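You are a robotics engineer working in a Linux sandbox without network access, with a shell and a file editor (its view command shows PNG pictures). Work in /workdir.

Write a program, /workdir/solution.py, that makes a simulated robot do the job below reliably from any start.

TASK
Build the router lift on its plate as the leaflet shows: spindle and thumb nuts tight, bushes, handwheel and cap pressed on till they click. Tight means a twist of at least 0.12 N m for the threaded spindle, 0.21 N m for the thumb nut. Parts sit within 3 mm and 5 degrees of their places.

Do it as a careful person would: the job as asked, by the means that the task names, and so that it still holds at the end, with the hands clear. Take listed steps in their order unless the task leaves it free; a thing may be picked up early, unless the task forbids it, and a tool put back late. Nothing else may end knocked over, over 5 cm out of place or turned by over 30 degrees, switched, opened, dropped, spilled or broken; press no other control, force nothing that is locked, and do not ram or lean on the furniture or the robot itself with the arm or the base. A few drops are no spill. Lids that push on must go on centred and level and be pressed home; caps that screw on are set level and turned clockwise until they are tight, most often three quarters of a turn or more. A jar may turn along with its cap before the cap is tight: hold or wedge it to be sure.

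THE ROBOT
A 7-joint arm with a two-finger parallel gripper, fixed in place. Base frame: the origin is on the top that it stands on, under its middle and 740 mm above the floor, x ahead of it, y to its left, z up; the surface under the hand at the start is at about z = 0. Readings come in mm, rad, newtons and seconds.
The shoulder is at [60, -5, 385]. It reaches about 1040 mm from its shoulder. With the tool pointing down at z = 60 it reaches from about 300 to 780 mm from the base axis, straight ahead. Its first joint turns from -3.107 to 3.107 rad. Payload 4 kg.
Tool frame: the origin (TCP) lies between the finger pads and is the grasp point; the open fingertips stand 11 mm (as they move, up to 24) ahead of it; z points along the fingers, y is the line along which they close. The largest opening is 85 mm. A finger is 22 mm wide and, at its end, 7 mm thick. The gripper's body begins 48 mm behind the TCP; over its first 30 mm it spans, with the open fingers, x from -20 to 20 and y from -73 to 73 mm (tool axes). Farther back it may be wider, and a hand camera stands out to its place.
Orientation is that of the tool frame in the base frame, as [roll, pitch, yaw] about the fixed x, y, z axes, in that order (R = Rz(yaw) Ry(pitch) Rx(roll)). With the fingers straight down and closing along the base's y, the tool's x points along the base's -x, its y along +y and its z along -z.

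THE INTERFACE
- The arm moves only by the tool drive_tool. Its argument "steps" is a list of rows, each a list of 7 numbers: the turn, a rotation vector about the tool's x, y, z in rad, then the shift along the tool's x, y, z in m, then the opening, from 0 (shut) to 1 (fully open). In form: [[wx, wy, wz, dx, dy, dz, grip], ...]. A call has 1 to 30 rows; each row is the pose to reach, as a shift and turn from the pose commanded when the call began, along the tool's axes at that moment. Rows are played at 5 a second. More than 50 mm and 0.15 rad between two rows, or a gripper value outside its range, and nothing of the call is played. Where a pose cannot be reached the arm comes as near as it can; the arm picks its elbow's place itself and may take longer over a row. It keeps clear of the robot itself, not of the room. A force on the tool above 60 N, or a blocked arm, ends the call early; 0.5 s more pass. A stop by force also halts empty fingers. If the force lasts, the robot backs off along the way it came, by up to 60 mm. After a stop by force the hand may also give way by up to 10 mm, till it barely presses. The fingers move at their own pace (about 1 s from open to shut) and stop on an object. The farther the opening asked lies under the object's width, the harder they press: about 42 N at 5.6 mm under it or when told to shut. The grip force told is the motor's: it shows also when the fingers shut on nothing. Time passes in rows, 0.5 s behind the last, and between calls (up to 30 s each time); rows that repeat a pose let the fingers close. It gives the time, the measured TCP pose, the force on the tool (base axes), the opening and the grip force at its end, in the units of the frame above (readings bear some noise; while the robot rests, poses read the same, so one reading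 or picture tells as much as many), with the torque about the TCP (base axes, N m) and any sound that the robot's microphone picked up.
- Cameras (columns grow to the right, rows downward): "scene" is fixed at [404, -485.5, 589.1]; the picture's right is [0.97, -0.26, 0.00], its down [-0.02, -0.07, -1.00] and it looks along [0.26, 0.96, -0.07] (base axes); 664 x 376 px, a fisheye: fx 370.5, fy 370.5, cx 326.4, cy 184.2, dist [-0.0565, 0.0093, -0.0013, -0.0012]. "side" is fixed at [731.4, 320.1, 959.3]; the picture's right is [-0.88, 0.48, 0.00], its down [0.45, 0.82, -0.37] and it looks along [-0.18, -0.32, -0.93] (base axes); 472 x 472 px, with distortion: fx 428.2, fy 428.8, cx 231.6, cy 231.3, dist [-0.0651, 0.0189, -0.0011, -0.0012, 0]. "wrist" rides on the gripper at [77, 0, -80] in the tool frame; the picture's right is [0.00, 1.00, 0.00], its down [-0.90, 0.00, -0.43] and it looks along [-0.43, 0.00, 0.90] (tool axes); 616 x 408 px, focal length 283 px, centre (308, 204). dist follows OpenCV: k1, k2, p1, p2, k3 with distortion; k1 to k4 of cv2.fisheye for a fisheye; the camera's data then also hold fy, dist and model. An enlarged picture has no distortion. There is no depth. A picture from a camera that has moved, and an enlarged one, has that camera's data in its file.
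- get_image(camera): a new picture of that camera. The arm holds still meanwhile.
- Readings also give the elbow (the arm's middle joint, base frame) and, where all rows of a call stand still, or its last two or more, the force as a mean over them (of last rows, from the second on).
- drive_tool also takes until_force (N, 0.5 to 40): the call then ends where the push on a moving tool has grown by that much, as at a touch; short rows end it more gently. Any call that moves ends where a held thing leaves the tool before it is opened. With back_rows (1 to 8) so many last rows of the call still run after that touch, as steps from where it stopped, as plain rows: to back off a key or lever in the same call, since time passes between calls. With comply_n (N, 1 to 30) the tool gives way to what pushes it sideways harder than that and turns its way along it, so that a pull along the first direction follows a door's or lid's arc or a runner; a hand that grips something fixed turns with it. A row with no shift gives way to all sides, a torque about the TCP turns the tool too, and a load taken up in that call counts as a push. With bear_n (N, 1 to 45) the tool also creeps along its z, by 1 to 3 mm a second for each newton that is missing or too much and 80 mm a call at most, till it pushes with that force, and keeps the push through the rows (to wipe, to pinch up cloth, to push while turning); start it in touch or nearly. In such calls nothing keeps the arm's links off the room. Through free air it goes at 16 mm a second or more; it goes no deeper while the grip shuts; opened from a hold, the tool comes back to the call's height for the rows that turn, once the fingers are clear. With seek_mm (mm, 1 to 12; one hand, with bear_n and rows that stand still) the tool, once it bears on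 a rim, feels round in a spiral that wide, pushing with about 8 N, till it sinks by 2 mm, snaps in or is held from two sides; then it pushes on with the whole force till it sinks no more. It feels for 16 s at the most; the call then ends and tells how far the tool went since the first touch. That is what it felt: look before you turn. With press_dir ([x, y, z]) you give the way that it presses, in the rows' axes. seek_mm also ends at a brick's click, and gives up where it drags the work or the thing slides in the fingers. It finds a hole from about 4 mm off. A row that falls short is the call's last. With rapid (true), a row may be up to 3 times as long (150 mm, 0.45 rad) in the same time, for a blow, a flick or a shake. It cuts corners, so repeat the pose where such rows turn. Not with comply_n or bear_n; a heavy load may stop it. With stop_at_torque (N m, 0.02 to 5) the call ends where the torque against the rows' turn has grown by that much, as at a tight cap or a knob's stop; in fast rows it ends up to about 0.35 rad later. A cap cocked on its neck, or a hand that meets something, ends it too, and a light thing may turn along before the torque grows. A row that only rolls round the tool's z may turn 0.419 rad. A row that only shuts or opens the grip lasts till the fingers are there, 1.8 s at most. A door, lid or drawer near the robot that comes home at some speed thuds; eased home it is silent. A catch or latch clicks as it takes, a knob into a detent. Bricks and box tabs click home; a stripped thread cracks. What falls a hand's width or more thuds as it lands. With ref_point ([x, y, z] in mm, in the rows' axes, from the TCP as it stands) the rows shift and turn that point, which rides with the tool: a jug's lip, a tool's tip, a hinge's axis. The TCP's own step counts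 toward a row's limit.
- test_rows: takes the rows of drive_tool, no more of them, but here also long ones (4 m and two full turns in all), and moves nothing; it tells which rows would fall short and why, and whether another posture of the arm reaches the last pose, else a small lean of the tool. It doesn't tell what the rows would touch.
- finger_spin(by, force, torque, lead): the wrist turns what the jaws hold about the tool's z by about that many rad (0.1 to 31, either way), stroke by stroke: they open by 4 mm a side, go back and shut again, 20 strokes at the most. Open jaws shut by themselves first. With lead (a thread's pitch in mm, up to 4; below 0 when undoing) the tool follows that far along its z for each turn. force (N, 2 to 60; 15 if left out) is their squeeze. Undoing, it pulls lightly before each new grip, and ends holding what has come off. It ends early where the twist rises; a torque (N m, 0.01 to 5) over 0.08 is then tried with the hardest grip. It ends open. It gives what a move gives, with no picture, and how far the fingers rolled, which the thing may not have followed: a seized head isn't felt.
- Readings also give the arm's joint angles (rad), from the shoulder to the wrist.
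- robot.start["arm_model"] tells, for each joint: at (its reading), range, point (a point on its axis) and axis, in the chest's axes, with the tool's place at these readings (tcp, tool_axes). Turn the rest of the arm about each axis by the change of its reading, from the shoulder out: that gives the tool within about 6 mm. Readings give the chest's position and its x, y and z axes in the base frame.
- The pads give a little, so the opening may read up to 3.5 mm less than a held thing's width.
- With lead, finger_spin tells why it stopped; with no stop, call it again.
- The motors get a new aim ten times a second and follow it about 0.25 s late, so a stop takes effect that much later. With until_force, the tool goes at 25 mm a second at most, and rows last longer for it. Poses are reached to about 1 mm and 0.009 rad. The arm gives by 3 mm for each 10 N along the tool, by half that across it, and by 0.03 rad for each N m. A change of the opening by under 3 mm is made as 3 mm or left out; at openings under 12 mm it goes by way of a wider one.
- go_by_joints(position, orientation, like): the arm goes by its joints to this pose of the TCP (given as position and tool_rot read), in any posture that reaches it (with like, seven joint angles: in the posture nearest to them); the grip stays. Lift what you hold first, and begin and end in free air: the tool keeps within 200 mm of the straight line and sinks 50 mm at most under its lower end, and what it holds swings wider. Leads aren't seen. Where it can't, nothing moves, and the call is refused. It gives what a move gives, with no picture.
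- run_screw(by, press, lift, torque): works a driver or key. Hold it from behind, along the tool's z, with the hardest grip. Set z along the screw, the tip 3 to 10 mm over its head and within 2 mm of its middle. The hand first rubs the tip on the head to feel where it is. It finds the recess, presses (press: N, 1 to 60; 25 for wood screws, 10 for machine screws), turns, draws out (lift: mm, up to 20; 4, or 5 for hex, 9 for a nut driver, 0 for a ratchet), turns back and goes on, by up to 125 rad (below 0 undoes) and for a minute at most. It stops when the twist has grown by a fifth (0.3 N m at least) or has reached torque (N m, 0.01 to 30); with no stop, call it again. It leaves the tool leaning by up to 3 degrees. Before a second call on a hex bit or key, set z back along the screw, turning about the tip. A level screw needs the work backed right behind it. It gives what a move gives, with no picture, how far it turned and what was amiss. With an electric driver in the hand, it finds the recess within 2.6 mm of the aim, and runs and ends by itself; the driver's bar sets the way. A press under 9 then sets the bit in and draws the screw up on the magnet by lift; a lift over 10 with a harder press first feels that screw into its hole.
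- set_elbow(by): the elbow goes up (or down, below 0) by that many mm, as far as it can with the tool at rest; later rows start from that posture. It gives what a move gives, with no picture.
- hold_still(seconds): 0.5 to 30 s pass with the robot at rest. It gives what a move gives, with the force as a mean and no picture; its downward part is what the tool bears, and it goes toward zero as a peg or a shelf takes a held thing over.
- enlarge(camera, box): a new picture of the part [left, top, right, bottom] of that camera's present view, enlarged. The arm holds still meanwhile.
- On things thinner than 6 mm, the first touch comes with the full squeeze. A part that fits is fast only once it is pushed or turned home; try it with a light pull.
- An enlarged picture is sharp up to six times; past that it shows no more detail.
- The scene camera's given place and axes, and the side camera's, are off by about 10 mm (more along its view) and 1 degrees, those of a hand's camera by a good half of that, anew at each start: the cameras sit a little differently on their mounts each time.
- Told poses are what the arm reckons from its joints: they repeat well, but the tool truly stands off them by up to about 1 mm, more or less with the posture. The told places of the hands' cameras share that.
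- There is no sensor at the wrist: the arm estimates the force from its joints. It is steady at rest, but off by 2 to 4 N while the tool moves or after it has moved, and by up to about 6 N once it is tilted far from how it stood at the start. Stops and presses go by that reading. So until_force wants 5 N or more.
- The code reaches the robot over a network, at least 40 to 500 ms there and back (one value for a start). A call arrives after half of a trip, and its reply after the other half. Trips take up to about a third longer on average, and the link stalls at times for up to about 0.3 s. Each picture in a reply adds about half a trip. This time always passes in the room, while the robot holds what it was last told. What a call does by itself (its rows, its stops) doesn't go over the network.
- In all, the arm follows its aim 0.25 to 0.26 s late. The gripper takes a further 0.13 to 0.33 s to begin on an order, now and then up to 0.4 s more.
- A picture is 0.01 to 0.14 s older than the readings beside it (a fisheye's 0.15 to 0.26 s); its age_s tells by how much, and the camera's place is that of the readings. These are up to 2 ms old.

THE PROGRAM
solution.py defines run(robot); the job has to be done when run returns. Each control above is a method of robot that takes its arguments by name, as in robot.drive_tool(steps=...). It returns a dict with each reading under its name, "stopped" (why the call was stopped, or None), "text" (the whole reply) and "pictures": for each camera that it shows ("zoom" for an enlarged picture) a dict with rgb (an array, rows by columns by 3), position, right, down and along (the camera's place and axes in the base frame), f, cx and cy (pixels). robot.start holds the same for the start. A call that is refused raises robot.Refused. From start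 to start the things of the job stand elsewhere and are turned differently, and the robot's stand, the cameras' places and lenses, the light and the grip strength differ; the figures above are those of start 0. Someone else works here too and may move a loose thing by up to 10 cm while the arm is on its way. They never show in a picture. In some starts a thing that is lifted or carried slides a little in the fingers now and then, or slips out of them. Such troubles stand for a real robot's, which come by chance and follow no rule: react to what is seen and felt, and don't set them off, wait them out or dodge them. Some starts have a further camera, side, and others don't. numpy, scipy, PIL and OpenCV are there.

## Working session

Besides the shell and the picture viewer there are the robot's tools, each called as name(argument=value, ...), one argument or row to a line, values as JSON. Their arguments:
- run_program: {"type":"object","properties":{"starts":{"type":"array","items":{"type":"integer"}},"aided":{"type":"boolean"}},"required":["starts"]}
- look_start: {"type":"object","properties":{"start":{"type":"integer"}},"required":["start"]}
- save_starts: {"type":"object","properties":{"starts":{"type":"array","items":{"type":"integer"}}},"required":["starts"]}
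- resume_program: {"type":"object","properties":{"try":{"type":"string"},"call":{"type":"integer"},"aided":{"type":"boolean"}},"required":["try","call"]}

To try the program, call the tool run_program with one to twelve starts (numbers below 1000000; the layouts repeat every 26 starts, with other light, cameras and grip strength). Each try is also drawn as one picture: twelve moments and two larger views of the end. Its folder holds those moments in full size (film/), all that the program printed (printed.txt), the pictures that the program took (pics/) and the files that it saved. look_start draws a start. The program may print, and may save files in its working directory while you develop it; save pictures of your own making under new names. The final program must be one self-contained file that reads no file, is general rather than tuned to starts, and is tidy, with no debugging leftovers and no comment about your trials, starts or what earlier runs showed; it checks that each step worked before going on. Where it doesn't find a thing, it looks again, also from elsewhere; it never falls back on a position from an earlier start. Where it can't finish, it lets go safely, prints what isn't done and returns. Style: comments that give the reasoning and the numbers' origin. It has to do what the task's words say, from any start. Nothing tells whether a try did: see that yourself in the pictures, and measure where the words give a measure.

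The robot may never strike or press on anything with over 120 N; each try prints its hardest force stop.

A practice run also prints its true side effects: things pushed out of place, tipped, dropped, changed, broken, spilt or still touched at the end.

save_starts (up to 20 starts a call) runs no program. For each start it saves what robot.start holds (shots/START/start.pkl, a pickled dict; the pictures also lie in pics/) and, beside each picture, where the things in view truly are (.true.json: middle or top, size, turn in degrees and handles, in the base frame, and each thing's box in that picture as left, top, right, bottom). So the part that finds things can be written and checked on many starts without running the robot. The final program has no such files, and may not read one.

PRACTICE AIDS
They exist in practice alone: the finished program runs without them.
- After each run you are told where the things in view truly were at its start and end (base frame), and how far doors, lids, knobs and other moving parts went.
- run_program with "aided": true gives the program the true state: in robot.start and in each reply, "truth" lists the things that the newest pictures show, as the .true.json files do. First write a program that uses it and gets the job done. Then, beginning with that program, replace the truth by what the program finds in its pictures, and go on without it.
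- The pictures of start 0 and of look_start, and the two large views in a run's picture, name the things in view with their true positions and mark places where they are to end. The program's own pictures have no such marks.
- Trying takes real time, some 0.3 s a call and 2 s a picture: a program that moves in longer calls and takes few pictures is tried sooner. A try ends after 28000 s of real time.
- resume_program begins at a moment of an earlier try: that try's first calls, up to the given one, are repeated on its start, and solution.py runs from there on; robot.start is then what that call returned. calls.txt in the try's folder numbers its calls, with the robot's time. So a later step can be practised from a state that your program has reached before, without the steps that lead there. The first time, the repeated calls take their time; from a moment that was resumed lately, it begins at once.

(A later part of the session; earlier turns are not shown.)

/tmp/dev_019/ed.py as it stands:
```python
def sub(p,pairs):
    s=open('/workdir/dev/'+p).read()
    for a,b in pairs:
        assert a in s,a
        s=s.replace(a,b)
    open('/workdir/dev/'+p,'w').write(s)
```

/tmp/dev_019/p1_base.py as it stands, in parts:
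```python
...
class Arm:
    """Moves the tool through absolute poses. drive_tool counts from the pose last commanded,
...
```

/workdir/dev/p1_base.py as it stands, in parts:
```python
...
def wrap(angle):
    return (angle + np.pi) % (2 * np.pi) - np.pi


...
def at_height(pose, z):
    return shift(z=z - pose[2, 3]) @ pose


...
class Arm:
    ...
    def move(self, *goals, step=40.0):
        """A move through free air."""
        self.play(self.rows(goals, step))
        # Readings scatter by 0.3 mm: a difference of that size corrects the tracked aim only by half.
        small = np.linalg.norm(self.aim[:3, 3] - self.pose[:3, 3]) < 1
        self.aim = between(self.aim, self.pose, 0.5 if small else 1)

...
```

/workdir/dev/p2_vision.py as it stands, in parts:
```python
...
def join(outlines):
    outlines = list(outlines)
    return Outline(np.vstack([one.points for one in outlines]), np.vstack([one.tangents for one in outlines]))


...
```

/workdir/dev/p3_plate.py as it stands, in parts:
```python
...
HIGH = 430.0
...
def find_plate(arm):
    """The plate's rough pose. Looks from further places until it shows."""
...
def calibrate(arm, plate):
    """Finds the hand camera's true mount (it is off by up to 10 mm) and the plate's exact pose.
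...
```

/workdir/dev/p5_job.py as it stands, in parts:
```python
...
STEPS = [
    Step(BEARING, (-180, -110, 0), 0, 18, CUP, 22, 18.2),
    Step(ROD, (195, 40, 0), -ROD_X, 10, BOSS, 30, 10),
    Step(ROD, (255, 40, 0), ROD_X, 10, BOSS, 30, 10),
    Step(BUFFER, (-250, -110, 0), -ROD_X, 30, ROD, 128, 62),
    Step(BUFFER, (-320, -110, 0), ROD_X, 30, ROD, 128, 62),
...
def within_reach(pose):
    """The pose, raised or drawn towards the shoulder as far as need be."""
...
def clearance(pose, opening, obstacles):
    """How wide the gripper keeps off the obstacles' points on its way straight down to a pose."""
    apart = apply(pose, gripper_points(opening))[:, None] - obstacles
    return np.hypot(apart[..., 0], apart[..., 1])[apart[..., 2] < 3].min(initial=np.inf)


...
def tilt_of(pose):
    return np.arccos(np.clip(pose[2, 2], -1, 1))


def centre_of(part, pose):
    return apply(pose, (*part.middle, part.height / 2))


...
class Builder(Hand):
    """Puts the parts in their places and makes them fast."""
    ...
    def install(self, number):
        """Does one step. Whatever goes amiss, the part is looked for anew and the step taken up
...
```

```bash
cd /workdir/dev; sed -n 1,400p p5_job.py
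```

```text
# ---------------------------------------------------------------- the leaflet's steps
# kit: where the kit's board keeps the part (plate frame); it is looked for there first.
# x, seat: its place. guide, mouth: what it goes onto or into, and the height of that thing's top.
# rest: the height of its foot when the hand has put it on. What is left is done by its weight,
# by pressing with the fingertips opened so wide (press), or by screwing (thread).

Step = namedtuple("Step", "part kit x seat guide mouth rest press thread", defaults=(None, None))
# The torque asked for is 1.4 times the least that counts as tight, as the wrist tells it only roughly.
Thread = namedtuple("Thread", "pitch least")

STEPS = [
    Step(BEARING, (-180, -110, 0), 0, 18, CUP, 22, 18.2),
    Step(ROD, (195, 40, 0), -ROD_X, 10, BOSS, 30, 10),
    Step(ROD, (255, 40, 0), ROD_X, 10, BOSS, 30, 10),
    Step(BUFFER, (-250, -110, 0), -ROD_X, 30, ROD, 128, 62),
    Step(BUFFER, (-320, -110, 0), ROD_X, 30, ROD, 128, 62),
    Step(CARRIAGE, (-265, 35, 0), 0, 38, ROD, 128, 38.3),
    Step(BUSH, (-250, -180, 0), -ROD_X, 40, ROD, 128, 43, press=15),
    Step(BUSH, (-320, -180, 0), ROD_X, 40, ROD, 128, 43, press=15),
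    Step(SPINDLE, (315, 40, 0), 0, 20, CARRIAGE, 60, 32.3, thread=Thread(3.0, 0.12)),
    Step(TUBE, (195, -30, 0), -STUD_X, 10, STUD, 140, 10),
    Step(TUBE, (255, -30, 0), STUD_X, 10, STUD, 140, 10),
    Step(BRIDGE, (0, -150, 8), 0, 118, STUD, 140, 118.3),
    Step(COLLAR, (-180, -170, 0), 0, 118, SPINDLE, 165, 118.3),
    Step(WASHER, (195, -95, 12), -STUD_X, 128, STUD, 140, 132),
    Step(WASHER, (255, -95, 12), STUD_X, 128, STUD, 140, 132),
    Step(SCALE, (190, -170, 0), 0, 136, SPINDLE, 165, 136.3),
    Step(NUT, (325, -95, 0), -STUD_X, 131, STUD, 140, 138.2, thread=Thread(1.25, 0.21)),
    Step(NUT, (325, -30, 0), STUD_X, 131, STUD, 140, 138.2, thread=Thread(1.25, 0.21)),
    Step(WHEEL, (265, -170, 0), 0, 145, SPINDLE, 165, 147.5, press=26),
    Step(CAP, (340, -170, 0), 0, 176, WHEEL, 180, 176.7, press=0),
]
# A bare spot on the board, where a part that has fallen over is stood up again.
SPARE = (0, -215, 0)
LEAFLET_FOOT, LEAFLET_TOP = 165.0, 275.0
# What stands up from the board besides the parts: the plate, the strips round it, the rods' holder and the pegs.
FITTINGS = join([rectangle(-125, 125, -100, 35, PLATE_TOP), rectangle(-140, 140, -115, 50, 8), rectangle(170, 335, 25, 55, 25)]
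                + [circle(6, 30 if step.part is TUBE else 15, *step.kit[:2]) for step in STEPS if not step.part.is_bar]).points[::3]


# ---------------------------------------------------------------- reach and grasps

SHOULDER = np.array([60.0, 0.0, 385.0])
# The wrist lies 310 mm behind the TCP. Upper arm (421) and forearm (314) hold it 262 to 715 mm
# from the shoulder while the elbow stays 0.1 rad and more off its limits.
WRIST, UPPER_ARM, FOREARM, NEAREST, FARTHEST = 310.0, 421.0, 314.0, 262.0, 715.0
# The most that the tool may lean close over the board: forwards its body comes down on it,
# backwards the camera does. Together they make a quarter turn.
LEAN_FORWARDS, LEAN_BACK = 0.95, -0.63
PAD_HALF = 11.0
UP = np.array([0.0, 0.0, 1.0])


def stretch(pose):
    return np.linalg.norm(apply(pose, (0, 0, -WRIST)) - SHOULDER)


def outward(point):
    return np.arctan2(point[1] - SHOULDER[1], point[0] - SHOULDER[0])


def reachable(pose):
    """Whether the arm gets there with its elbow up, and the wrist bent by less than its 2.04 rad."""
    wrist, length = apply(pose, (0, 0, -WRIST)), stretch(pose)
    if not NEAREST <= length <= FARTHEST:
        return False
    rise = (np.arcsin((wrist - SHOULDER)[2] / length)
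            - np.arccos((length ** 2 + FOREARM ** 2 - UPPER_ARM ** 2) / (2 * length * FOREARM)))
    return (np.cos(rise) * level(outward(wrist)) + np.sin(rise) * UP) @ pose[:3, 2] > np.cos(1.95)


def within_reach(pose):
    """The pose, raised or drawn towards the shoulder as far as need be."""
    while stretch(pose) < NEAREST:
        pose = shift(z=3) @ pose
    while stretch(pose) > FARTHEST:
        pose = shift(*-3 * level(outward(pose[:, 3]))) @ pose
    return pose


def leans(best, step=0.05):
    """All leans, the nearest to the best one first."""
    return sorted(np.arange(LEAN_FORWARDS, LEAN_BACK, -step), key=lambda lean: abs(lean - best))


def gripper_points(opening):
    """Points on the outside of the fingers, their links, the body and the camera (tool frame)."""
    tip, half = fingertip(opening), opening / 2
    slabs = ((11, half + 7, tip), (11, half + 15, tip - 30), (20, half + 32, -30), (40, 45, -80))
    outlines = [rectangle(-x, x, -y, y, z) for x, y, z in slabs] + [rectangle(55, 100, -30, 30, -65)]
    return join(outlines).points[::3]


def clearance(pose, opening, obstacles):
    """How wide the gripper keeps off the obstacles' points on its way straight down to a pose."""
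    apart = apply(pose, gripper_points(opening))[:, None] - obstacles
    return np.hypot(apart[..., 0], apart[..., 1])[apart[..., 2] < 3].min(initial=np.inf)


def grasp(part, pose, tilt, floors):
    """The pose in which a tool that is turned as `tilt` has a part's band best on its pads, while
    its tips stay above the floors, which are planes given as (normal, height)."""
    band = apply(pose, [(*part.middle, z) for z in np.linspace(*part.band, 9)])
    x, z = np.meshgrid(np.arange(-12, 12.1, 0.25), np.arange(-12, 20, 0.1))
    tips = band.mean(0) + x[..., None] * tilt[:3, 0] + z[..., None] * tilt[:3, 2]
    on_pad = (band - tips[..., None, :]) @ tilt[:3, :3]
    # A round part is squeezed out at a pad's side, so it keeps twice as far from there as from its end.
    inset = np.minimum((PAD_HALF - abs(on_pad[..., 0])) / 2, -on_pad[..., 2])
    worth = np.minimum(inset, 5.5).mean(-1) - 0.001 * z
    for normal, height in floors:
        worth -= 100 * np.maximum(height + PAD_HALF * abs(tilt[:3, 0] @ normal) - tips @ normal, 0)
    best = tips.reshape(-1, 3)[worth.argmax()]
    return frame(best - fingertip(part.width) * tilt[:3, 2], tilt[:3, :3])


def tips_height(tool, opening):
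    """The height of the fingertips' lowest corner."""
    return apply(tool, (0, 0, fingertip(opening)))[2] - PAD_HALF * abs(tool[2, 0])


def band_floor(part, pose):
    return pose[:3, 2], apply(pose, (0, 0, part.deepest)) @ pose[:3, 2]


def tilt_of(pose):
    return np.arccos(np.clip(pose[2, 2], -1, 1))


def centre_of(part, pose):
    return apply(pose, (*part.middle, part.height / 2))


def flipped(part, pose):
    return pose @ shift(z=part.height) @ frame(turn=(0, np.pi, 0))


def top_of(part, pose):
    """The point over a part's centre that is as high as the part."""
    return np.r_[centre_of(part, pose)[:2], apply(pose, part.hull)[:, 2].max()]


def lowest(part, pose):
    return apply(pose, part.hull)[:, 2].min()


def candidates(view, part, pixel, floor, span):
    """Poses of a part on a floor, within `span` of what shows at a pixel, as (score, pose), the best first."""
    found, depth = [], min(part.radius, part.height / 2)
    for poses in part.attitudes():
        plane = floor + top_of(part, poses[0])[2] - lowest(part, poses[0]) - depth
        centred = [shift(*(depth * UP - top_of(part, pose))) @ pose for pose in poses]
        found += scan(view, part, centred, view.on_plane(pixel, plane), span, 1.5 if is_long(part) else 1.0, 2)
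    return sorted(found, key=first, reverse=True)


def is_long(part):
    return part.radius + part.height > 80


def upright_lean(hold):
    """The tool's lean at which a part stands upright that has this pose in the tool's frame."""
    return np.arctan2(hold[0, 2], -hold[2, 2])


def goes_in(part, lean):
    """Whether a part can be put in at this lean. Low on the lift, leaning back brings the camera
    down on it; but a long part is held high up, and can't be stood on the board to be taken anew."""
    return (LEAN_BACK - 0.15 if part.height > 100 else -0.35) < lean < 0.8


def setting_down(upright):
    """How a part that stands upright at this lean is best set on the board: its tilt there, in
    whole quarter turns, and the tool's lean. From 0.15 rad off it drops into that attitude by itself."""
    tilt = next(tilt for tilt in np.array([0, 1, -1, 2]) * np.pi / 2
                if LEAN_BACK - 0.15 < wrap(upright + tilt) <= LEAN_FORWARDS)
    return tilt, max(wrap(upright + tilt), LEAN_BACK)


# ---------------------------------------------------------------- the hand: moving and looking


class Hand:
    """Finds, takes and sets down the part of one step after another."""

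    def __init__(self, arm, plate):
        self.arm, self.plate = arm, plate
        self.board, self.along = plate[2, 3], heading(plate)
        self.front = self.along - np.pi / 2
        self.hold = None          # the held part's pose in the tool frame

    def begin(self, number):
        """Turns to a step: earlier parts are in their places, later ones in the kit."""
        self.step = STEPS[number]
        self.part, self.place = self.step.part, self.on_plate(self.step.x, 0, self.step.seat)
        self.kit = self.where = self.on_plate(*self.step.kit)
        self.others = [(step.part, self.on_plate(step.x, 0, step.seat)) for step in STEPS[:number]]
        self.others += [(step.part, self.on_plate(*step.kit)) for step in STEPS[number + 1:]]
        self.others += [(thing, self.on_plate(side * x)) for thing, x in ((CUP, 0), (BOSS, ROD_X), (STUD, STUD_X))
                        for side in (-1, 1)]
        self.obstacles = np.vstack([apply(pose, thing.hull[::3]) for thing, pose in self.others] + [apply(self.plate, FITTINGS)])
        self.lift_top = max(step.seat + step.part.height for step in STEPS[:number + 1])
        self.skyline = self.board + max(SPINDLE.height, self.lift_top)
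        self.arm.clicked = self.tight = False
        self.failed = []          # grasps that did not get hold of it
        self.before = self.survey()

    def on_plate(self, x=0.0, y=0.0, z=0.0):
        return self.plate @ shift(x, y, z)

    def travel(self, goal, opening=None):
        """Up over everything, across, and down. The opening changes only once the fingers are up."""
        arm, hang = self.arm, 26
        # Screwing and far leans leave the elbow swung out and the wrist twisted, more and more.
        if self.hold is None and (abs(arm.joints[2]) > 0.7 or abs(arm.joints[4]) > 1.2):
            with suppress(Trouble):
                arm.move(*(within_reach(at_height(arm.aim, z)) for z in (min(arm.aim[2, 3] + 30, HIGH), HIGH)))
            arm.go_plainly(self.lookout())
        if opening is not None:
            if arm.aim[2, 3] < self.skyline + 30:
                arm.move(*(within_reach(at_height(arm.aim, z)) for z in (arm.aim[2, 3] + 30, self.skyline + 41)))
            arm.opening = min(opening, FULL_OPENING)
        if self.hold is not None:
            hang = max(hang, *(pose[2, 3] - lowest(self.part, pose @ self.hold) for pose in (arm.aim, goal)))
        height = max(self.skyline + 15 + hang, arm.aim[2, 3], goal[2, 3])
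        start, end = (within_reach(at_height(pose, height)) for pose in (arm.aim, goal))
        rise, fall = (within_reach(at_height(pose, min(pose[2, 3] + 30, height))) for pose in (arm.aim, goal))
        # The last joint can't go all the way round: it is at zero with the camera outward.
        roll = arm.joints[6] + wrap(heading(start) - outward(start[:, 3]) - arm.joints[6])
        turn = wrap(heading(end) - outward(end[:, 3])) - roll + wrap(outward(end[:, 3]) - outward(start[:, 3]))
        unturned = end @ frame(turn=end[2, :3] * -turn)
        across = [between(start, unturned, k / 4) for k in (1, 2, 3)]
        across = [within_reach(pose @ frame(turn=pose[2, :3] * turn * k / 4)) for k, pose in enumerate(across, 1)]
        arm.move(rise, start, *across, end, fall, goal, step=40 if self.hold is None else 30)

    def lookout(self, x=0.0):
        """The tool's pose from which the camera overlooks the board, its picture's long side along it."""
        tilt = tool_down((0, 0, 0), self.front, 0.3)
        return at_height(shift(*(self.on_plate(x, -55)[:3, 3] - apply(tilt, self.arm.mount[:3, 3]))) @ tilt, HIGH)

    def survey(self, x=0.0):
        self.travel(within_reach(self.lookout(x)), FULL_OPENING)
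        return self.arm.survey()

    def look_height(self, point):
        """Near the leaflet, the fingers stay above its top."""
        near_leaflet = apply(inverse(self.plate), point)[1] > 10
        return self.board + LEAFLET_TOP + 35 if near_leaflet else self.skyline + 42

    def go_above(self, point, height=None):
        """Brings the camera over a point. A lean of 0.3 rad shows 100 mm on every side of it."""
        poses = []
        for lean in leans(0.3):
            tilt = tool_down((0, 0, 0), outward(point), lean)
            spot = point - apply(tilt, self.arm.mount[:3, 3])
            poses.append(at_height(shift(*spot) @ tilt, height or self.look_height(point)))
        usable = [pose for pose in poses if reachable(pose) and lean_of(pose) > 0.09]
        self.travel(usable[0] if usable else within_reach(poses[0]), FULL_OPENING)

    def go_beside(self, point, yaw):
        """Brings the camera to the side of a point that `yaw` points to, 33 degrees from overhead."""
        height = self.look_height(point + 150 * level(yaw))
        spot = point + (0.65 * (height + 80 - point[2]) - 77) * level(yaw)
        self.travel(within_reach(tool_down((*spot[:2], height), yaw)), FULL_OPENING)

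    def fit_standing(self, view, thing, guess, span, views=()):
        """A thing whose height and tilt are known, within `span` of a guess, as (share, pose)."""
        turn = 0.03 if thing.is_bar else 0
        axes = shift(*centre_of(thing, guess))
        pose = sweep(view, thing, guess, (span, span, 0, 0, 0, turn), 0.5 if thing.is_bar else 0.3, axes)
        pose = refine([view, *views], thing, pose, (2, 2, 0.3, 0, 0, turn), axes=axes)
        note("sight " + thing.name, view, thing, pose, view.share(thing, pose), (inverse(guess) @ pose)[:3, 3])
        return view.share(thing, pose), pose

    def look_at_top(self, thing, pose, margin):
        points = apply(pose, thing.hull)
        return self.arm.look(points[points[:, 2] > points[:, 2].max() - 40], margin)

    def sight(self, thing, guess, least=0.45):
        """The pose of a thing that stands within 6 mm of a guess, seen from above; else None."""
        self.go_above(apply(guess, (0, 0, thing.height)))
        self.overhead = self.look_at_top(thing, guess, 9)
        share, pose = self.fit_standing(self.overhead, thing, guess, 6)
        return pose if share > least else None

    def sightings(self, count):
        """The ways to find the part in a step's round, the quickest first. Each yields a pose or None."""
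        part = self.part
        # A part that slips as it is lifted mostly falls back on its peg, but it may be cocked, so
        # it has to match well. Every third round skips this, lest a false match repeat itself.
        if count % 3 != 2:
            yield self.sight(part, self.kit, 0.7 if count else 0.45)
            if not self.in_kit(self.where) and tilt_of(self.where) < 0.05:
                yield self.sight(part, self.where, 0.7)
        view = self.survey()
        yield self.search(view, view.changes_since(self.before, self.board), 0.6)
        yield self.sight(part, self.kit)
        # It was moved before this step, or is hidden from here. With no change to go by, both looks
        # must match well: straight edges alone make a lying rod match by 1.25.
        for x in (0, -220, 220):
            view = self.survey(x)
            spots = [self.kit @ shift(a, b) for a, b in product((-55, 55), repeat=2)]
            spots += [self.on_plate(a, -30) for a in (-100, 0, 100)]
            yield self.search(view, [(*(view.project(spot[:3, 3]) - 65), 130, 130) for spot in spots], 1.3)

    def floor_under(self, point):
        x, y, _ = apply(inverse(self.plate), point)
        return self.board - BOARD_Z * (not (abs(x) < 390 and -245 < y < 80))

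    def scan_box(self, view, box):
        """Likely poses of the part in a box of a survey: on the table or board, or on any level of the lift."""
        pixel = np.add(box[:2], np.divide(box[2:], 2))
        spot = view.on_plane(pixel, self.board)
        x, y, _ = apply(inverse(self.plate), spot)
        if y > LEAFLET_FOOT or not 170 < np.linalg.norm((spot - SHOULDER)[:2]) < 900:
            return []
        floors = [self.floor_under(spot)]
        if abs(x) < 160 and -100 < y < 60:
            floors += list(self.board + np.arange(PLATE_TOP + 10, self.lift_top + 15, 30))
        span = min(max(box[2:]) / 2 / view.pixels_per_mm([spot]), 70)
        return [found for floor in floors for found in candidates(view, self.part, pixel, floor, span)]

    def search(self, view, boxes, least):
        """The part's pose, if it lies in one of these boxes of a survey; else None. Up to three
        places are looked at closely, and the shares of the two looks must add up to `least`."""
        found = sorted((one for box in boxes for one in self.scan_box(view, box)), key=first, reverse=True)
        note("search", view, self.part, found[0][1] if found else None, len(boxes), [score for score, _ in found[:3]])
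        guesses, best = [pose for score, pose in found if score > 15 and not self.is_other(pose)], (least, None, None)
        for _ in range(3):
            if not guesses or best[0] > least + 0.5:
                break
            pixels = view.project([centre_of(self.part, guess) for guess in guesses])
            near = np.linalg.norm(pixels - pixels[0], axis=1) < 25
            with suppress(Trouble):
                fit = self.inspect(list(compress(guesses, near))[:3])
                best = best if self.is_other(fit[1]) else max(best, fit, key=first)
            guesses = list(compress(guesses, ~near))
        _, pose, self.overhead = best
        return None if pose is None else self.settled(pose)

    def is_other(self, pose):
        """Whether something else is known to be where the part seems to be, such as its twin."""
        return any(np.linalg.norm(top_of(thing, its) - top_of(self.part, pose)) < 5
                   or thing is self.part and np.linalg.norm((its - pose)[:2, 3]) < 10 for thing, its in self.others)

    def inspect(self, guesses):
        """Two close looks at a place where the part may lie: (their shares, its pose, the look from above)."""
        arm, part, guess = self.arm, self.part, guesses[0]
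        centre = centre_of(part, guess)
        self.go_above(centre)
        above = arm.look(apply(guess, part.hull), 20)
        guesses += [pose for _, pose in candidates(above, part, above.project(centre), lowest(part, guess), 20)[:6]]
        # The second look is from the side on which the lift doesn't hide it.
        away = centre - self.on_plate(0, 60)[:3, 3]
        self.go_beside(centre, max(outward(centre) + np.array([-1.4, 1.4]), key=lambda yaw: level(yaw) @ away))
        beside = arm.look(np.vstack([apply(shift(z=z) @ guess, part.hull) for z in (-15, 15)]), 12)
        doubts, fits = (4, 4, 15, 0.15, 0.15, 0.15), []
        for pose in guesses:
            axes = shift(*centre_of(part, pose))
            pose = sweep(above, part, pose, (8, 8, 0, 0, 0, 0.04 * is_long(part)), 0.6, axes)
            pose = refine([above], part, pose, doubts, (1.5, 1, 0.6), axes=axes)
            axes = shift(*centre_of(part, pose))
            pose = sweep(beside, part, pose, (0, 0, 25, 0.15, 0.15, 0), 0.8, axes)
            pose = refine([above, beside], part, pose, doubts, (1.5, 1, 0.6, 0.4, 0.3), axes=axes)
            shares = np.array([view.share(part, pose) for view in (above, beside)])
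            # Of two attitudes that match alike, the one that explains more edges is right.
            sizes = [np.sqrt(len(view.outline_of(part, pose).points)) for view in (above, beside)]
            fits.append(((shares - 0.2) @ sizes, shares.sum(), pose))
        _, shares, pose = max(fits, key=first)
        note("above", above, part, pose, [fit[1] for fit in fits])
        note("beside", beside, part, pose, shares, apply(inverse(self.plate), centre_of(part, pose)), tilt_of(pose))
        return shares, pose, above

    def settled(self, pose):
        """A pose that was seen, mended by what is known: things stand square, and on a floor."""
        part = self.part
        if part.either_way and pose[2, 2] < 0:
            pose = flipped(part, pose)
        if slant(pose) < 0.06 and part.height < 40:
            axes = shift(*centre_of(part, pose))
            pose = axes @ frame(turn=np.cross(pose[:3, 2], UP * np.sign(pose[2, 2]))) @ inverse(axes) @ pose
        floors = np.array([self.floor_under(pose[:3, 3]), self.board + PLATE_TOP, self.kit[2, 3]])
        above = lowest(part, pose) - floors
        off = above[0] if above[0] < 0 else min(above, key=abs)
        return shift(z=-off) @ pose if off < 1.8 and (off > -1.8 or above[0] < 0) else pose

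    def grasps(self, pose):
        """Ways to take the part as it lies, as (worth, the tool's pose, the part's)."""
        part, centre, upright = self.part, centre_of(self.part, pose), tilt_of(pose) < 0.12
        # The fingers close level and across its axis.
        if part.is_bar or slant(pose) > 0.12:
            yaws = (heading(pose) if part.is_bar else np.arctan2(pose[1, 2], pose[0, 2])) + np.array([0, np.pi])
        else:
            yaws = outward(centre) + np.arange(-5, 6) * 0.4
        for yaw in yaws:
            usable = [lean for lean in leans(part.lean, 0.05 if upright else 0.15)
                      if all(reachable(tool_down(centre + z * UP, yaw, lean)) for z in (10, part.height / 2 + 50))]
            for lean in usable[:1] if upright or part.is_bar else usable:
                tool = tool_down((0, 0, 0), yaw, lean)
```

```bash
cd /workdir/dev; sed -n 400,720p p5_job.py; cat t9.py g8.py ed.py lg.sh show.py ol.py
```

```text
                tool = tool_down((0, 0, 0), yaw, lean)
                standing = upright_lean(inverse(tool) @ pose)
                tilt, next_lean = setting_down(standing)
                # The tips must stay above its floor both now and when it is set down again.
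                next_up = tool[:3, :3] @ tool_down((0, 0, 0), yaw, next_lean)[2, :3]
                floors = [(next_up, (apply(pose, part.hull) @ next_up).min() + 0.7) if tilt else band_floor(part, pose)]
                grip = grasp(part, pose, tool, floors + [(UP, lowest(part, pose) + 0.7)] * (not self.in_kit(pose)))
                room = min(clearance(grip, part.width + 14, self.obstacles), 12)
                turn = abs(wrap(yaw - outward(centre)))
                rounds = 0 if goes_in(part, standing) else 1 + abs(tilt) / (np.pi / 2)
                failed = any(abs(grip - other)[:3, 3].max() < 8 and abs(grip - other)[:3, :3].max() < 0.25
                             for other in self.failed)
                yield (room - turn - 5 * min(abs(standing - part.lean), 1) - 6 * rounds
                       - 20 * sum((turn > 2.7, room < 2, failed))), grip, pose

    def in_kit(self, pose):
        return np.linalg.norm(pose[:3, 3] - self.kit[:3, 3]) < 5 and slant(pose) < 0.1

    def pick(self, pose):
        """Takes the part and lifts it off its peg."""
        arm, part = self.arm, self.part
        options = list(self.grasps(pose))
        if part.either_way and slant(pose) > 1.2:
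            options += self.grasps(flipped(part, pose))
        if not options:
            raise Trouble("it lies out of reach")
        _, grip, pose = max(options, key=first)
        self.failed.append(grip)
        depth = top_of(part, pose)[2] - tips_height(grip, part.width)
        ready = shift(z=depth + 20) @ grip
        if self.in_kit(pose):
            self.travel(ready, part.width + 14)
        else:
            self.travel(within_reach(at_height(ready, max(ready[2, 3], self.skyline + 40))), part.width + 14)
            if arm.feel(ready, 5, 12):
                raise Trouble("something is in the hand's way")
        # A last look: it may have been moved meanwhile.
        share, seen = self.fit_standing(self.look_at_top(part, pose, 6), part, pose, 3, [self.overhead])
        if share < 0.25:
            raise Trouble("it is no longer where it was seen")
        grip = (seen @ inverse(pose) if part.is_bar else shift(*(seen - pose)[:3, 3])) @ grip
        arm.move(shift(z=depth + 4) @ grip)
        if arm.feel(grip, 3):
            # The height of a part that lies askew is less sure, so there the touch tells the floor.
            if arm.pose[2, 3] > grip[2, 3] + (2 if slant(pose) < 0.12 else min(depth - 3, 6)):
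                raise Trouble("the fingers met something")
            arm.move(shift(z=fingertip(part.width) - fingertip(arm.opening) + 0.5) @ arm.aim)
        # Off its peg, which keeps it round, the full squeeze would close the rubber's hole by 4 mm.
        arm.set_opening(part.width - 1.8 if part is BUFFER and not self.in_kit(pose) else 0)
        note("gripped", None, None, None, arm.width, arm.reply["gripper_force"], lean_of(grip), depth, heading(grip) - self.along)
        if arm.width < part.thinnest - 4:
            raise Trouble("the fingers shut on nothing")
        self.failed.pop()
        # The pads square it and bring it to their middle.
        hold = inverse(arm.pose) @ seen
        middle = apply(hold, (*part.middle, np.mean(part.band)))
        across = hold[:3, 1] * np.sign(hold[1, 1]) if part.is_bar else (0, 1, 0) - hold[:3, 2] * hold[1, 2]
        self.hold = frame(middle * (1, 0, 1), np.cross(across, (0, 1, 0))) @ shift(*-middle) @ hold
        self.taken_at, arm.dropped, self.tight = arm.aim, False, False
        arm.move(shift(z=32) @ arm.aim, step=8)

    def foot(self):
        return (self.arm.pose @ self.hold)[2, 3] - self.board

    def release(self):
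        self.where = self.kit if self.arm.dropped else self.arm.pose @ self.hold
        self.hold = None
        self.arm.set_opening(self.part.width + 10)

    def lower_and_release(self, goal):
        """Sets the held part down, at a pose of the tool or where it touches first."""
        self.travel(shift(z=30) @ goal)
        self.arm.feel(shift(z=-4) @ goal, 1.5, 5)
        self.release()
        self.arm.move(shift(z=30) @ self.arm.aim, step=8)

    def set_aside(self):
        """Sets the held part on the spare spot, as near to upright as the tool may lean. The arm
        then reaches in from the plate's +x side, and a lying part's top points there."""
        tilt, lean = setting_down(upright_lean(self.hold))
        backwards = lean > 0.3 or lean > -0.3 and tilt > 0
        goal = tool_down((0, 0, 0), self.along + np.pi * backwards, lean)
        pose = goal @ self.hold
        foot = np.r_[centre_of(self.part, pose)[:2], lowest(self.part, pose)]
        self.lower_and_release(shift(*(self.on_plate(*SPARE)[:3, 3] - foot)) @ goal)

    def let_go(self):
        """After trouble: puts a part that is still held back where it was, and opens."""
        arm = self.arm
        if self.hold is not None and not arm.dropped and arm.width > self.part.thinnest - 4:
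            try:
                self.lower_and_release(self.taken_at)
            except Trouble:
                pass
        if self.hold is not None:
            self.release()
        arm.set_opening(max(arm.opening, self.part.width + 10))


# ---------------------------------------------------------------- building


class Builder(Hand):
    """Puts the parts in their places and makes them fast."""

    def tool_for(self, target):
        """The tool's pose that stands the held part on a target. Towards the ends of the row the
        hand turns outwards by 45 degrees, which keeps it off both the row and the router's hole."""
        if self.part.is_bar:
            poses = [target @ spin(turn) @ inverse(self.hold) for turn in (0, np.pi)[:1 + self.part.either_way]]
            return min(poses, key=lambda pose: abs(wrap(heading(pose) - outward(pose[:, 3]))))
        tilt = tool_down((0, 0, 0), self.work_yaw(), upright_lean(self.hold))
        return shift(*(target[:3, 3] - apply(tilt, self.hold[:3, 3]))) @ tilt

    def work_yaw(self):
        return self.front + np.sign(self.step.x) * np.pi / 4

    def line_up(self, mouth, trust):
        """Holds the part over and behind the mouth, where the camera sees both: how the part sits
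        in the fingers, as it may have slid, and where the mouth is, which is returned."""
        arm, part, guide = self.arm, self.part, self.step.guide
        back = 0 if part.is_bar else part.radius + guide.mouth_radius + 3
        self.travel(self.tool_for(shift(*(20 * UP - back * level(self.work_yaw()))) @ mouth))
        views = [arm.look(apply(arm.pose @ self.hold, part.hull), 9)]
        guess = views[0].tool @ self.hold
        axes = frame(apply(guess, (*part.middle, np.mean(part.band))), views[0].tool[:3, :3])
        doubts = (3, 0.7, 3, 0.02 if part.is_bar else 0.01, 0.1, 0.02 if part.is_bar else 0)
        # Bare steel shows faint edges, so a slide is believed only if it fits better by `trust`.
        pose = refine(views, part, guess, np.multiply(doubts, (0.3, 1, 0.3, 1, 0.1, 1)), (1, 0.6, 0.4, 0.3), guess, axes)
        fits = [(views[0].share(part, pose) + trust, pose)]
        for spans, pitch in (((4, 1, 4, 0, 0.04, 0), 0.5), ((10, 1, 10, 0, 0.25, 0), 1.0)):
            pose = sweep(views[0], part, guess, spans, pitch, axes)
            pose = refine(views, part, pose, doubts, (1.5, 1, 0.6, 0.4, 0.3), guess, axes)
            fits.append((views[0].share(part, pose), pose))
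        _, pose = max(fits, key=first)
        note("held " + part.name, views[0], part, pose, [fit[0] for fit in fits], (inverse(axes) @ pose @ inverse(guess) @ axes)[:3, 3], turn_of(inverse(axes) @ pose @ inverse(guess) @ axes), arm.width)
        if views[0].share(part, pose) < 0.33:
            raise Trouble("it doesn't show in the fingers")
        if not part.is_bar:
            rim = circle(guide.mouth_radius, 0).points
            views.append(arm.look(np.vstack([apply(mouth, rim), pose[:3, 3]]), 9))
            pose = refine(views, part, pose, np.multiply(doubts, (0.3, 1, 0.3, 1, 0.2, 1)), (0.4, 0.3), axes=axes)
            share, seen = self.fit_standing(views[1], guide, mouth @ shift(z=-guide.height), 5)
            if share > 0.4:
                mouth = shift(*(seen - mouth)[:2, 3]) @ mouth
        self.hold = inverse(views[0].tool) @ pose
        return mouth

    def is_down(self):
        """Whether the held part has got to its rest, or the fingertips to where they would then be."""
        tips = tips_height(self.arm.pose, self.part.width) - self.board
        return min(self.foot(), tips - self.part.deepest) < self.step.rest + min(3, 0.6 * (self.step.mouth - self.step.rest))

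    def insert(self):
        """Brings the held part in at the mouth and down to its rest."""
        arm, step = self.arm, self.step
        mouth = self.on_plate(step.x, 0, step.mouth)
        for trust in (0.1, 0.03, 0):
            mouth = self.line_up(mouth, trust)
            arm.move(self.tool_for(shift(z=20) @ mouth), self.tool_for(shift(z=4) @ shift(*np.r_[INJECT(self), 0]) @ mouth), step=15)
            # Slowly through the mouth, then faster.
            touched = arm.feel(shift(z=-min(11, step.mouth + 6 - step.rest)) @ arm.aim, 1.3)
            note("entry", None, None, None, touched, self.foot(), (arm.pose @ self.hold)[:2, 3] - mouth[:2, 3], arm.reply["ft_force"])
            for _ in range(3):
                if not touched:
                    touched = arm.feel(shift(z=step.rest - 1.5 - self.foot()) @ arm.aim, 3, 10)
                    note("down", None, None, None, touched, self.foot(), arm.reply["ft_force"])
                if self.is_down():
                    return mouth
                stuck = self.foot()
                arm.seek()
                note("seek", None, None, None, stuck, self.foot(), (arm.pose @ self.hold)[:2, 3] - mouth[:2, 3], arm.reply["ft_force"])
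                touched = self.is_down()
                if not touched and self.foot() > stuck - 0.7:
                    break
        raise Trouble("it finds no way in")

    def press(self, axis):
        """Presses the part home with the fingertips, till it clicks. Push fits take up to 30 N."""
        arm, opening = self.arm, self.step.press
        top = np.r_[axis[:2], self.place[2, 3] + self.part.height + fingertip(opening)]
        ready = tool_down(top + 10 * UP, self.work_yaw())
        self.hand_over(shift(z=12) @ ready)
        arm.opening = opening
        for force in (30, 40, 40):
            arm.move(ready, step=10)
            arm.feel(shift(z=-10 - 0.5 * force) @ ready, 1.2, force)
            note("press", None, None, None, arm.pose[2, 3] - top[2], arm.reply["ft_force"], arm.clicked)
            with suppress(Trouble):      # leaving the part may be told as a loss of it
                arm.move(ready, step=5)
            if arm.clicked:
                return
        raise Trouble("it doesn't click")

    def hand_over(self, goal):
        """Takes the open hand to a pose over the part: directly, if it has just let go of it."""
        arm = self.arm
        if np.linalg.norm((arm.aim - goal)[:3, 3]) < 70:
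            arm.move(at_height(arm.aim, goal[2, 3] + 5), goal, step=12)
        else:
            self.travel(goal, self.part.width + 10)

    def start_thread(self, mouth):
        """Turns a part that is held off the tool's axis a quarter turn about its own, so that its
        thread holds it while the hand grips anew."""
        arm, pitch = self.arm, self.step.thread.pitch
        axis, start = shift(*mouth[:3, 3]), shift(z=-1) @ arm.aim
        arm.play([axis @ shift(z=-pitch * turn / (2 * np.pi)) @ spin(-turn) @ inverse(axis) @ start
                  for turn in np.arange(0, 1.6, 0.1)])

    def screw(self, pose):
        """Turns the part, which stands at this pose, clockwise till it is tight."""
        arm, part, (pitch, least) = self.arm, self.part, self.step.thread
        if self.hold is None:
            grip = grasp(part, pose, tool_down((0, 0, 0), self.work_yaw()), [band_floor(part, pose)])
            self.hand_over(shift(z=part.band[1] - part.band[0] + 8) @ grip)
            if arm.feel(grip, 3) and arm.pose[2, 3] > grip[2, 3] + 2:
                raise Trouble("the fingers met something")
        self.hold, self.where = None, pose
        for _ in range(6):
            reply = arm.call("finger_spin", by=31, force=40, torque=1.4 * least, lead=pitch)
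            arm.opening = arm.width
            note("spun", None, None, None, reply["stopped"], arm.pose[2, 3], reply["fingers rolled"])
            reached = re.search(r"about ([\d.]+) N m", reply["stopped"] or "")
            if "torque asked for" in (reply["stopped"] or "") or reached and float(reached[1]) > 1.2 * least:
                self.tight = True
                return
        raise Trouble("it doesn't get tight")

    def is_seated(self):
        """Looks from the side, where its height shows, and if need be from two more."""
        part, place = self.part, self.place
        for turn in (0, 0.8, -0.8):
            self.go_beside(centre_of(part, place), self.front + turn)
            view = self.look_at_top(part, place, 10)
            pose = sweep(view, part, place, (1, 1, 6, 0, 0, 0), 0.4)
            pose = refine([view], part, pose, (0.5, 0.5, 4, 0, 0, 0.02 if part.is_bar else 0), prior=place)
            off = (inverse(place) @ pose)[:3, 3]
            note("seated " + part.name, view, part, pose, view.share(part, pose), off)
            if view.share(part, pose) > 0.35 and abs(off[2]) < 2:
                return True
        return False

    def straighten_rod(self, x):
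        """The rods have play in their bosses, and tightening the spindle leans them. Shutting the
        fingers on a rod's top at its true place stands it up, so that the bridge finds it."""
        place = self.on_plate(x, 0, 10)
        for _ in range(3):
            rod = self.sight(ROD, place)
            if rod is None or np.linalg.norm((rod - place)[:2, 3]) < 1.1:
                return
            yaw = np.arctan2(*(rod - place)[1::-1, 3]) + np.pi / 2
            yaw = min(yaw, yaw + np.pi, key=lambda angle: abs(wrap(angle - self.front)))
            grip = tool_down(apply(place, (0, 0, ROD.height - 8 + fingertip(ROD.width))), yaw)
            self.travel(shift(z=16) @ grip, 30)
            self.arm.feel(grip, 3)
            self.arm.set_opening(0)
            self.arm.set_opening(30)

    def ready_for_bridge(self):
        """The bridge goes over both studs with 0.6 mm to spare, and the plate has play in its
        fixture: takes the plate's pose anew from the studs, and stands the rods up."""
        studs = [self.sight(STUD, self.on_plate(x)) for x in (-STUD_X, STUD_X)]
        if all(stud is not None for stud in studs):
            left, right = (stud[:3, 3] for stud in studs)
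            note("studs", None, None, None, (left + right) / 2 - self.plate[:3, 3], np.arctan2(*(right - left)[1::-1]) - self.along)
            self.plate = frame((*((left + right) / 2)[:2], self.board), (0, 0, np.arctan2(*(right - left)[1::-1])))
        self.straighten_rod(-ROD_X)
        self.straighten_rod(ROD_X)

    def attempt(self, pose):
        """One go with the part that lies at this pose. Tells whether it is in its place and fast."""
        step, part = self.step, self.part
        off = top_of(part, pose) - top_of(part, self.place)
        is_on = np.linalg.norm(off[:2]) < 2.5 and tilt_of(pose) < 0.05 and off[2] < step.rest - step.seat + 2.5
        if not is_on or not (step.press is not None or step.thread) and off[2] > 2:
            self.pick(pose)
            lean = upright_lean(self.hold)
            if not goes_in(part, lean):
                self.set_aside()
                return False
            mouth = self.insert()
            pose = at_height(mouth, self.board + self.foot())
            askew = slant(self.arm.aim) > 0.03 or np.linalg.norm((self.arm.aim - mouth)[:2, 3]) > 1.2
            if step.thread and askew and abs(lean) < 0.35:
                self.start_thread(mouth)
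            if not step.thread or askew:
                self.release()
            if step.thread and abs(lean) >= 0.35:
                return False
        if step.thread and not self.tight:
            self.screw(pose)
        if step.press is not None and not self.arm.clicked:
            self.press(pose[:3, 3])
        self.where = self.place
        return self.is_seated()

    def install(self, number):
        """Does one step. Whatever goes amiss, the part is looked for anew and the step taken up
        from how it lies; standing up a fallen part takes up to five of these rounds."""
        self.begin(number)
        trouble = "it doesn't sit in its place"
        for count in range(12):
            try:
                if self.part is BRIDGE and (count == 0 or "way in" in trouble):
                    self.ready_for_bridge()
                pose = next((pose for pose in self.sightings(count) if pose is not None), None)
                if pose is None:
                    trouble = "it is nowhere to be seen"
                    break
                self.where = pose
                if self.attempt(pose):
                    return
            except Trouble as reason:
                say("TROUBLE", reason)
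                trouble = str(reason)
                self.let_go()
        raise Trouble(trouble)
import os
START=int(os.getcwd().split('start')[-1].split('_')[0]) if 'start' in os.getcwd() else -1
def INJECT(b):
    if START!=4: return np.zeros(2)
    b.inj=getattr(b,'inj',0)+1; a=b.inj*2.4
    return 2.2*np.array([np.cos(a),np.sin(a)])
# step: (dx, dy in plate frame, extra rise, lean)
DROPS={5:{k:(3*np.cos(k*2.4),3*np.sin(k*2.4),0,0) for k in range(20)},
       6:{0:(25,-20,0,0.9),3:(30,30,5,0.6),6:(30,-25,0,0.9),12:(0,30,0,0.9),13:(-30,0,0,0.9),16:(30,20,0,0.9),18:(0,40,10,0.9),19:(0,40,0,0.9)},
       9:{1:(-30,-10,5,0.5),5:(10,-15,0,0),8:(30,-40,5,0.5),9:(-30,-50,0,0.5),11:(15,-12,0,0)},
       30:{7:(-25,25,0,1.2),12:(30,-25,25,1.2),15:(-10,30,10,1.0),17:(0,50,25,1.2),19:(0,40,25,1.2)}}.get(START,{})
_pick=Hand.pick
def pick(self,pose):
    _pick(self,pose)
    k=[i for i,s in enumerate(STEPS) if s is self.step][0]
    if k in DROPS:
        dx,dy,dz,ln=DROPS.pop(k); a=self.arm; d=self.plate[:3,:3]@(dx,dy,dz)
        if ln: a.move(shift(z=dz+10)@a.aim)
        g=shift(*d)@a.aim if not ln else shift(d[0],d[1],0)@a.aim
        a.move(g)
        if ln:
            P=frame(apply(g@self.hold,(0,0,0)),g[:3,:3]) if self.part.height>100 else g
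            a.move(P@frame(turn=(0,ln-lean_of(g) if self.part.height<100 else ln,0))@inverse(P)@g)
        a.set_opening(self.part.width+14); a.dropped=True
        raise Trouble('forced drop')
Hand.pick=pick
def run(robot):
    robot=Counter(robot)
    arm,b=setup(robot)
    steps(robot,arm,b,range(20))
exec(open('ol.py').read())
import time
class A: clicked=False
class H(Builder):
    def survey(self,x=0): return None
for org in ((470,-53),(541,18),(506,-88)):
    b=H(A(),frame((*org,20),(0,0,np.radians(135)))); out=[]
    for k in range(20):
        b.begin(k); w,g,p=max(b.grasps(b.kit),key=first); out.append(f"{k}:{w:.0f}/{np.degrees(wrap(heading(g)-outward(g[:,3]))):.0f}/{lean_of(g):.2f}/{clearance(g,b.part.width+14,b.obstacles):.0f}")
    print(' '.join(out))
for k,xy,tilt,az in ((18,(265,-160),0.9,1),(18,(265,-160),0.9,4),(1,(150,-120),1.57,0.3),(9,(0,-215),1.57,0),(16,(200,-60),np.pi,0),(16,(0,-215),np.pi,0),(7,(0,-215),1.57,0),(8,(0,140),1.57,0),(19,(0,100),np.pi,0),(3,(-230,-93),0.3,2)):
    t=time.time(); b.begin(k); p=b.on_plate(*xy)@spin(az)@frame(turn=(0,tilt,0)); p=shift(z=b.floor_under(p[:3,3])-lowest(b.part,p))@p
    o=sorted(b.grasps(p),key=first,reverse=True)
    print(b.part.name,xy,tilt,[f"{w:.0f} yaw{np.degrees(wrap(heading(g)-b.along)):.0f} lean{lean_of(g):.2f} u{upright_lean(inverse(g)@p):.2f} room{clearance(g,b.part.width+14,b.obstacles):.0f}" for w,g,p in o[:3]],round(time.time()-t))
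def sub(p,pairs):
    s=open('/workdir/dev/'+p).read()
    for a,b in pairs:
        assert a in s,a
        s=s.replace(a,b)
    open('/workdir/dev/'+p,'w').write(s)
#!/bin/bash
# lg.sh 019_start4 from count : compact log
grep -v "calib\|^STATE" /workdir/runs/$1/log.txt | sed 's/\[[-0-9., ]*\]$/&/; s/; the commanded pose is now the measured one//; s/  */ /g' | awk -v a="$2" 'f||index($0,a){f=1;print}' | head -${3:-40} | cut -c1-${4:-150}
import sys,glob,pickle,cv2,numpy as np
from mont import mont
def load(run):
    r=run.split('s'); return pickle.load(open(glob.glob(f'/workdir/runs/{r[0]}_start{r[1] if len(r)>1 else "*"}/log.pkl')[0],'rb'))
def img(l,over=True,g=0.75):
    im=cv2.imdecode(l['jpg'],1); im=(255*(im/255.)**g).astype(np.uint8)
    if over and l['px'] is not None:
        for x,y in l['px']:
            if abs(x)<5000 and abs(y)<5000: cv2.circle(im,(int(x*16),int(y*16)),14,(0,255,0),-1,cv2.LINE_AA,4)
    return im
if __name__=='__main__':
    # show.py scale[n] run:list ...
    sc=float(sys.argv[1].rstrip('n')); ims=[];names=[]
    for arg in sys.argv[2:]:
        run,sel=arg.split(':'); L=load(run); ks=[]
        for a in sel.split(','):
            if a[0].isdigit():
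                b=a.split('-'); ks+=list(range(int(b[0]),int(b[-1])+1))
            else: ks+=[k for k,l in enumerate(L) if a in l['tag']]
        for k in ks:
            if k<len(L) and 'jpg' in L[k]: ims.append(img(L[k],'n' not in sys.argv[1])); names.append(f"{run} {k} {L[k]['tag']}")
    mont(ims,min(len(ims),int(1850/(616*sc))),'/workdir/tmp/m.png',sc,names)
# offline helpers: load the program's parts
import glob,sys
for f in sorted(glob.glob('/workdir/dev/p[0-9]_*.py')): exec(open(f).read())
exec(open('/workdir/dev/dbg.py').read())
from show import load,img
from mont import mont
def view_of(l):
    v=View.__new__(View); v.rgb=cv2.imdecode(l['jpg'],1); v.tool=l['tool']; v.camera=l['camera']; v.focal=l['focal']; v.centre=l['centre']
    v.tones = blur(np.sqrt(v.rgb.astype(np.float32) + 4), 0.9); v.field, v.grain = edge_field(v.tones); v.news=np.ones(v.rgb.shape[:2],np.float32); return v
def over(l,v,thing,pose,g=0.6):
    l=dict(l); l['px']=v.project(apply(pose,v.outline_of(thing,pose).points)); return img(l,g=g)
PARTS={p.name:p for p in (BEARING,ROD,BUFFER,BUSH,SPINDLE,TUBE,COLLAR,WASHER,SCALE,NUT,WHEEL,CAP,CARRIAGE,BRIDGE,CUP,BOSS,STUD)}
def old_pose(l,part):
    # pose from an old log's outline: the first 48 points are a ring on the top face
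    P=l['outline'][0][:48]; c=P.mean(0); n=np.cross(P[0]-c,P[12]-c); n/=np.linalg.norm(n); x=(P[0]-c); x/=np.linalg.norm(x)
    h=14 if part is CAP else part.height
    return frame(c-n*h,np.c_[x,np.cross(n,x),n])
```

```bash
cd /workdir/dev; cat > x4.py <<'EOF'
from ed import sub
sub('p5_job.py',[
('''        part, centre, upright = self.part, centre_of(self.part, pose), tilt_of(pose) < 0.12
''','''        part, centre, upright = self.part, centre_of(self.part, pose), tilt_of(pose) < 0.12
        # A peg that stands in the part is not in the fingers' way.
        obstacles = self.obstacles[np.linalg.norm((self.obstacles - centre)[:, :2], axis=1) > part.width / 2 + 0.5]
'''),
('''clearance(grip, part.width + 14, self.obstacles), 12)''','''clearance(grip, part.width + 14, obstacles), 12)'''),
('''                yield (room - turn - 5 * min(abs(standing - part.lean), 1) - 6 * rounds
''','''                off_square = abs(wrap(standing + tilt - next_lean))
                yield (room - turn - 5 * min(abs(standing - part.lean), 1) - 6 * rounds - 20 * off_square
'''),
])
EOF
python3 x4.py; cat > p6_run.py <<'EOF'


def run(robot):
    arm, done = Arm(robot), 0
    try:
        arm.move(at_height(arm.pose, HIGH))
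        builder = Builder(arm, calibrate(arm, find_plate(arm)))
        while done < len(STEPS):
            builder.install(done)
            done += 1
    except Trouble as reason:
        print(f"Stopped, because {reason}. Not done:", ", ".join(step.part.name for step in STEPS[done:]))
    else:
        print("The router lift is built.")
    with suppress(Trouble):
        arm.move(*(within_reach(at_height(arm.aim, z)) for z in (min(arm.aim[2, 3] + 30, HIGH), HIGH)))
EOF
sed -i 's/clearance(g,b.part.width+14,b.obstacles)/clearance(g,b.part.width+14,b.obstacles[np.linalg.norm((b.obstacles - centre_of(b.part,p))[:, :2], axis=1) > b.part.width \/ 2 + 0.5])/' g8.py; time python3 g8.py
```

```text
0:12/0/-0.00/21 1:12/0/-0.05/32 2:11/0/-0.15/30 3:12/0/-0.00/18 4:12/0/0.10/24 5:12/-20/0.15/103 6:12/0/0.05/36 7:11/0/0.25/110 8:11/-0/-0.20/59 9:12/0/-0.00/29 10:12/0/-0.00/101 11:11/-51/-0.00/18 12:12/0/-0.00/29 13:12/0/-0.00/22 14:12/0/-0.00/29 15:12/-23/-0.00/16 16:12/0/-0.00/36 17:12/0/-0.00/36 18:12/0/-0.00/120 19:12/0/-0.00/42
0:12/0/-0.00/18 1:12/0/-0.00/32 2:12/0/-0.00/28 3:12/0/0.10/20 4:11/0/0.30/23 5:12/-28/0.15/103 6:11/0/0.25/33 7:10/0/0.45/111 8:12/-0/-0.00/62 9:12/0/-0.00/28 10:12/0/-0.00/101 11:11/-57/-0.00/18 12:12/0/0.05/31 13:12/0/-0.00/22 14:12/0/-0.00/29 15:12/-23/-0.00/14 16:12/0/-0.00/36 17:12/0/-0.00/36 18:12/0/-0.00/121 19:12/0/-0.00/42
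0:12/0/-0.00/21 1:12/0/-0.00/34 2:11/0/-0.10/33 3:12/0/0.05/18 4:11/0/0.25/22 5:12/-19/0.15/103 6:11/0/0.20/36 7:10/0/0.40/113 8:11/0/-0.15/63 9:12/0/-0.00/30 10:12/0/-0.00/99 11:11/-47/-0.00/18 12:12/0/-0.00/29 13:12/0/-0.00/23 14:12/0/-0.00/29 15:12/-23/-0.00/19 16:12/0/-0.00/35 17:12/0/-0.00/35 18:12/0/-0.00/116 19:12/0/-0.00/42
handwheel (265, -160) 0.9 ['4 yaw-123 lean0.50 u-0.40 room74', '3 yaw-123 lean0.35 u-0.55 room72', '1 yaw-123 lean0.20 u-0.70 room71'] 0
handwheel (265, -160) 0.9 ['10 yaw-131 lean-0.55 u0.35 room113', '9 yaw-131 lean-0.40 u0.50 room113', '8 yaw-131 lean-0.25 u0.65 room114'] 0
guide rod (150, -120) 1.57 ['-16 yaw-163 lean0.05 u-1.52 room2', '-23 yaw-163 lean0.95 u-0.62 room1', '-27 yaw-163 lean0.80 u-0.77 room0'] 0
pillar tube (0, -215) 1.57 ['8 yaw-180 lean0.95 u-0.62 room26', '4 yaw-180 lean0.80 u-0.77 room26', '-6 yaw180 lean0.65 u-0.92 room26'] 0
thumb nut (200, -60) 3.141592653589793 ['-11 yaw-97 lean-0.10 u3.04 room13', '-12 yaw-97 lean0.05 u-3.09 room12', '-12 yaw-74 lean0.05 u-3.09 room12'] 1
thumb nut (0, -215) 3.141592653589793 ['-5 yaw-129 lean0.95 u-2.19 room22', '-5 yaw-152 lean0.95 u-2.19 room53', '-5 yaw-106 lean0.95 u-2.19 room12'] 1
bush (0, -215) 1.57 ['2 yaw-180 lean0.95 u-0.62 room17', '-2 yaw-180 lean0.80 u-0.77 room23', '-6 yaw180 lean0.65 u-0.92 room23'] 0
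threaded spindle (0, 140) 1.57 ['-5 yaw180 lean0.05 u-1.52 room69', '-5 yaw180 lean-0.10 u-1.67 room69', '-5 yaw180 lean0.20 u-1.37 room69'] 0
hub cap (0, 100) 3.141592653589793 ['-6 yaw-112 lean0.95 u-2.19 room30', '-6 yaw-89 lean0.95 u-2.19 room39', '-7 yaw-66 lean0.95 u-2.19 room30'] 2
rubber buffer (-230, -93) 0.3 ['1 yaw115 lean-0.55 u-0.25 room4', '1 yaw-65 lean0.65 u0.35 room4', '0 yaw-65 lean0.50 u0.20 room3'] 0
real	0m15.457s
user	0m13.350s
sys	0m2.281s
```

```bash
cd /workdir; ls runs | tr '\n' ' '; ls runs/019_start0; cat runs/019_start0/printed.txt | tail -5; tail -3 runs/019_start0/calls.txt | cut -c1-300; df -h /workdir | tail -1; du -sh runs
```

```text
002_start2 003_start0 004_start0 005_start0 006_start1 007_start1 008_start1 009_start1 010_start1 011_start1 012_start1 013_start1 014_start1 015_start1 016_start0 016_start2 016_start3 016_start4 016_start5 016_start6 017_start1 017_start10 017_start11 017_start4 017_start5 017_start6 017_start8 017_start9 018_start4 019_start0 019_start1 019_start11 019_start2 019_start30 019_start4 019_start5 019_start6 019_start8 019_start9 020_start0 020_start1 020_start10 020_start2 020_start3 020_start4 020_start5 020_start6 020_start8 020_start9 calls.txt
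film
film.png
log.pkl
log.txt
pics
printed.txt
solution.py
DONE
427 1412.4 s enlarge
428 1414.0 s drive_tool
429 1414.3 s get_image
/dev/vda        252G  4.0G   78G   5% /
2.5G	runs
```

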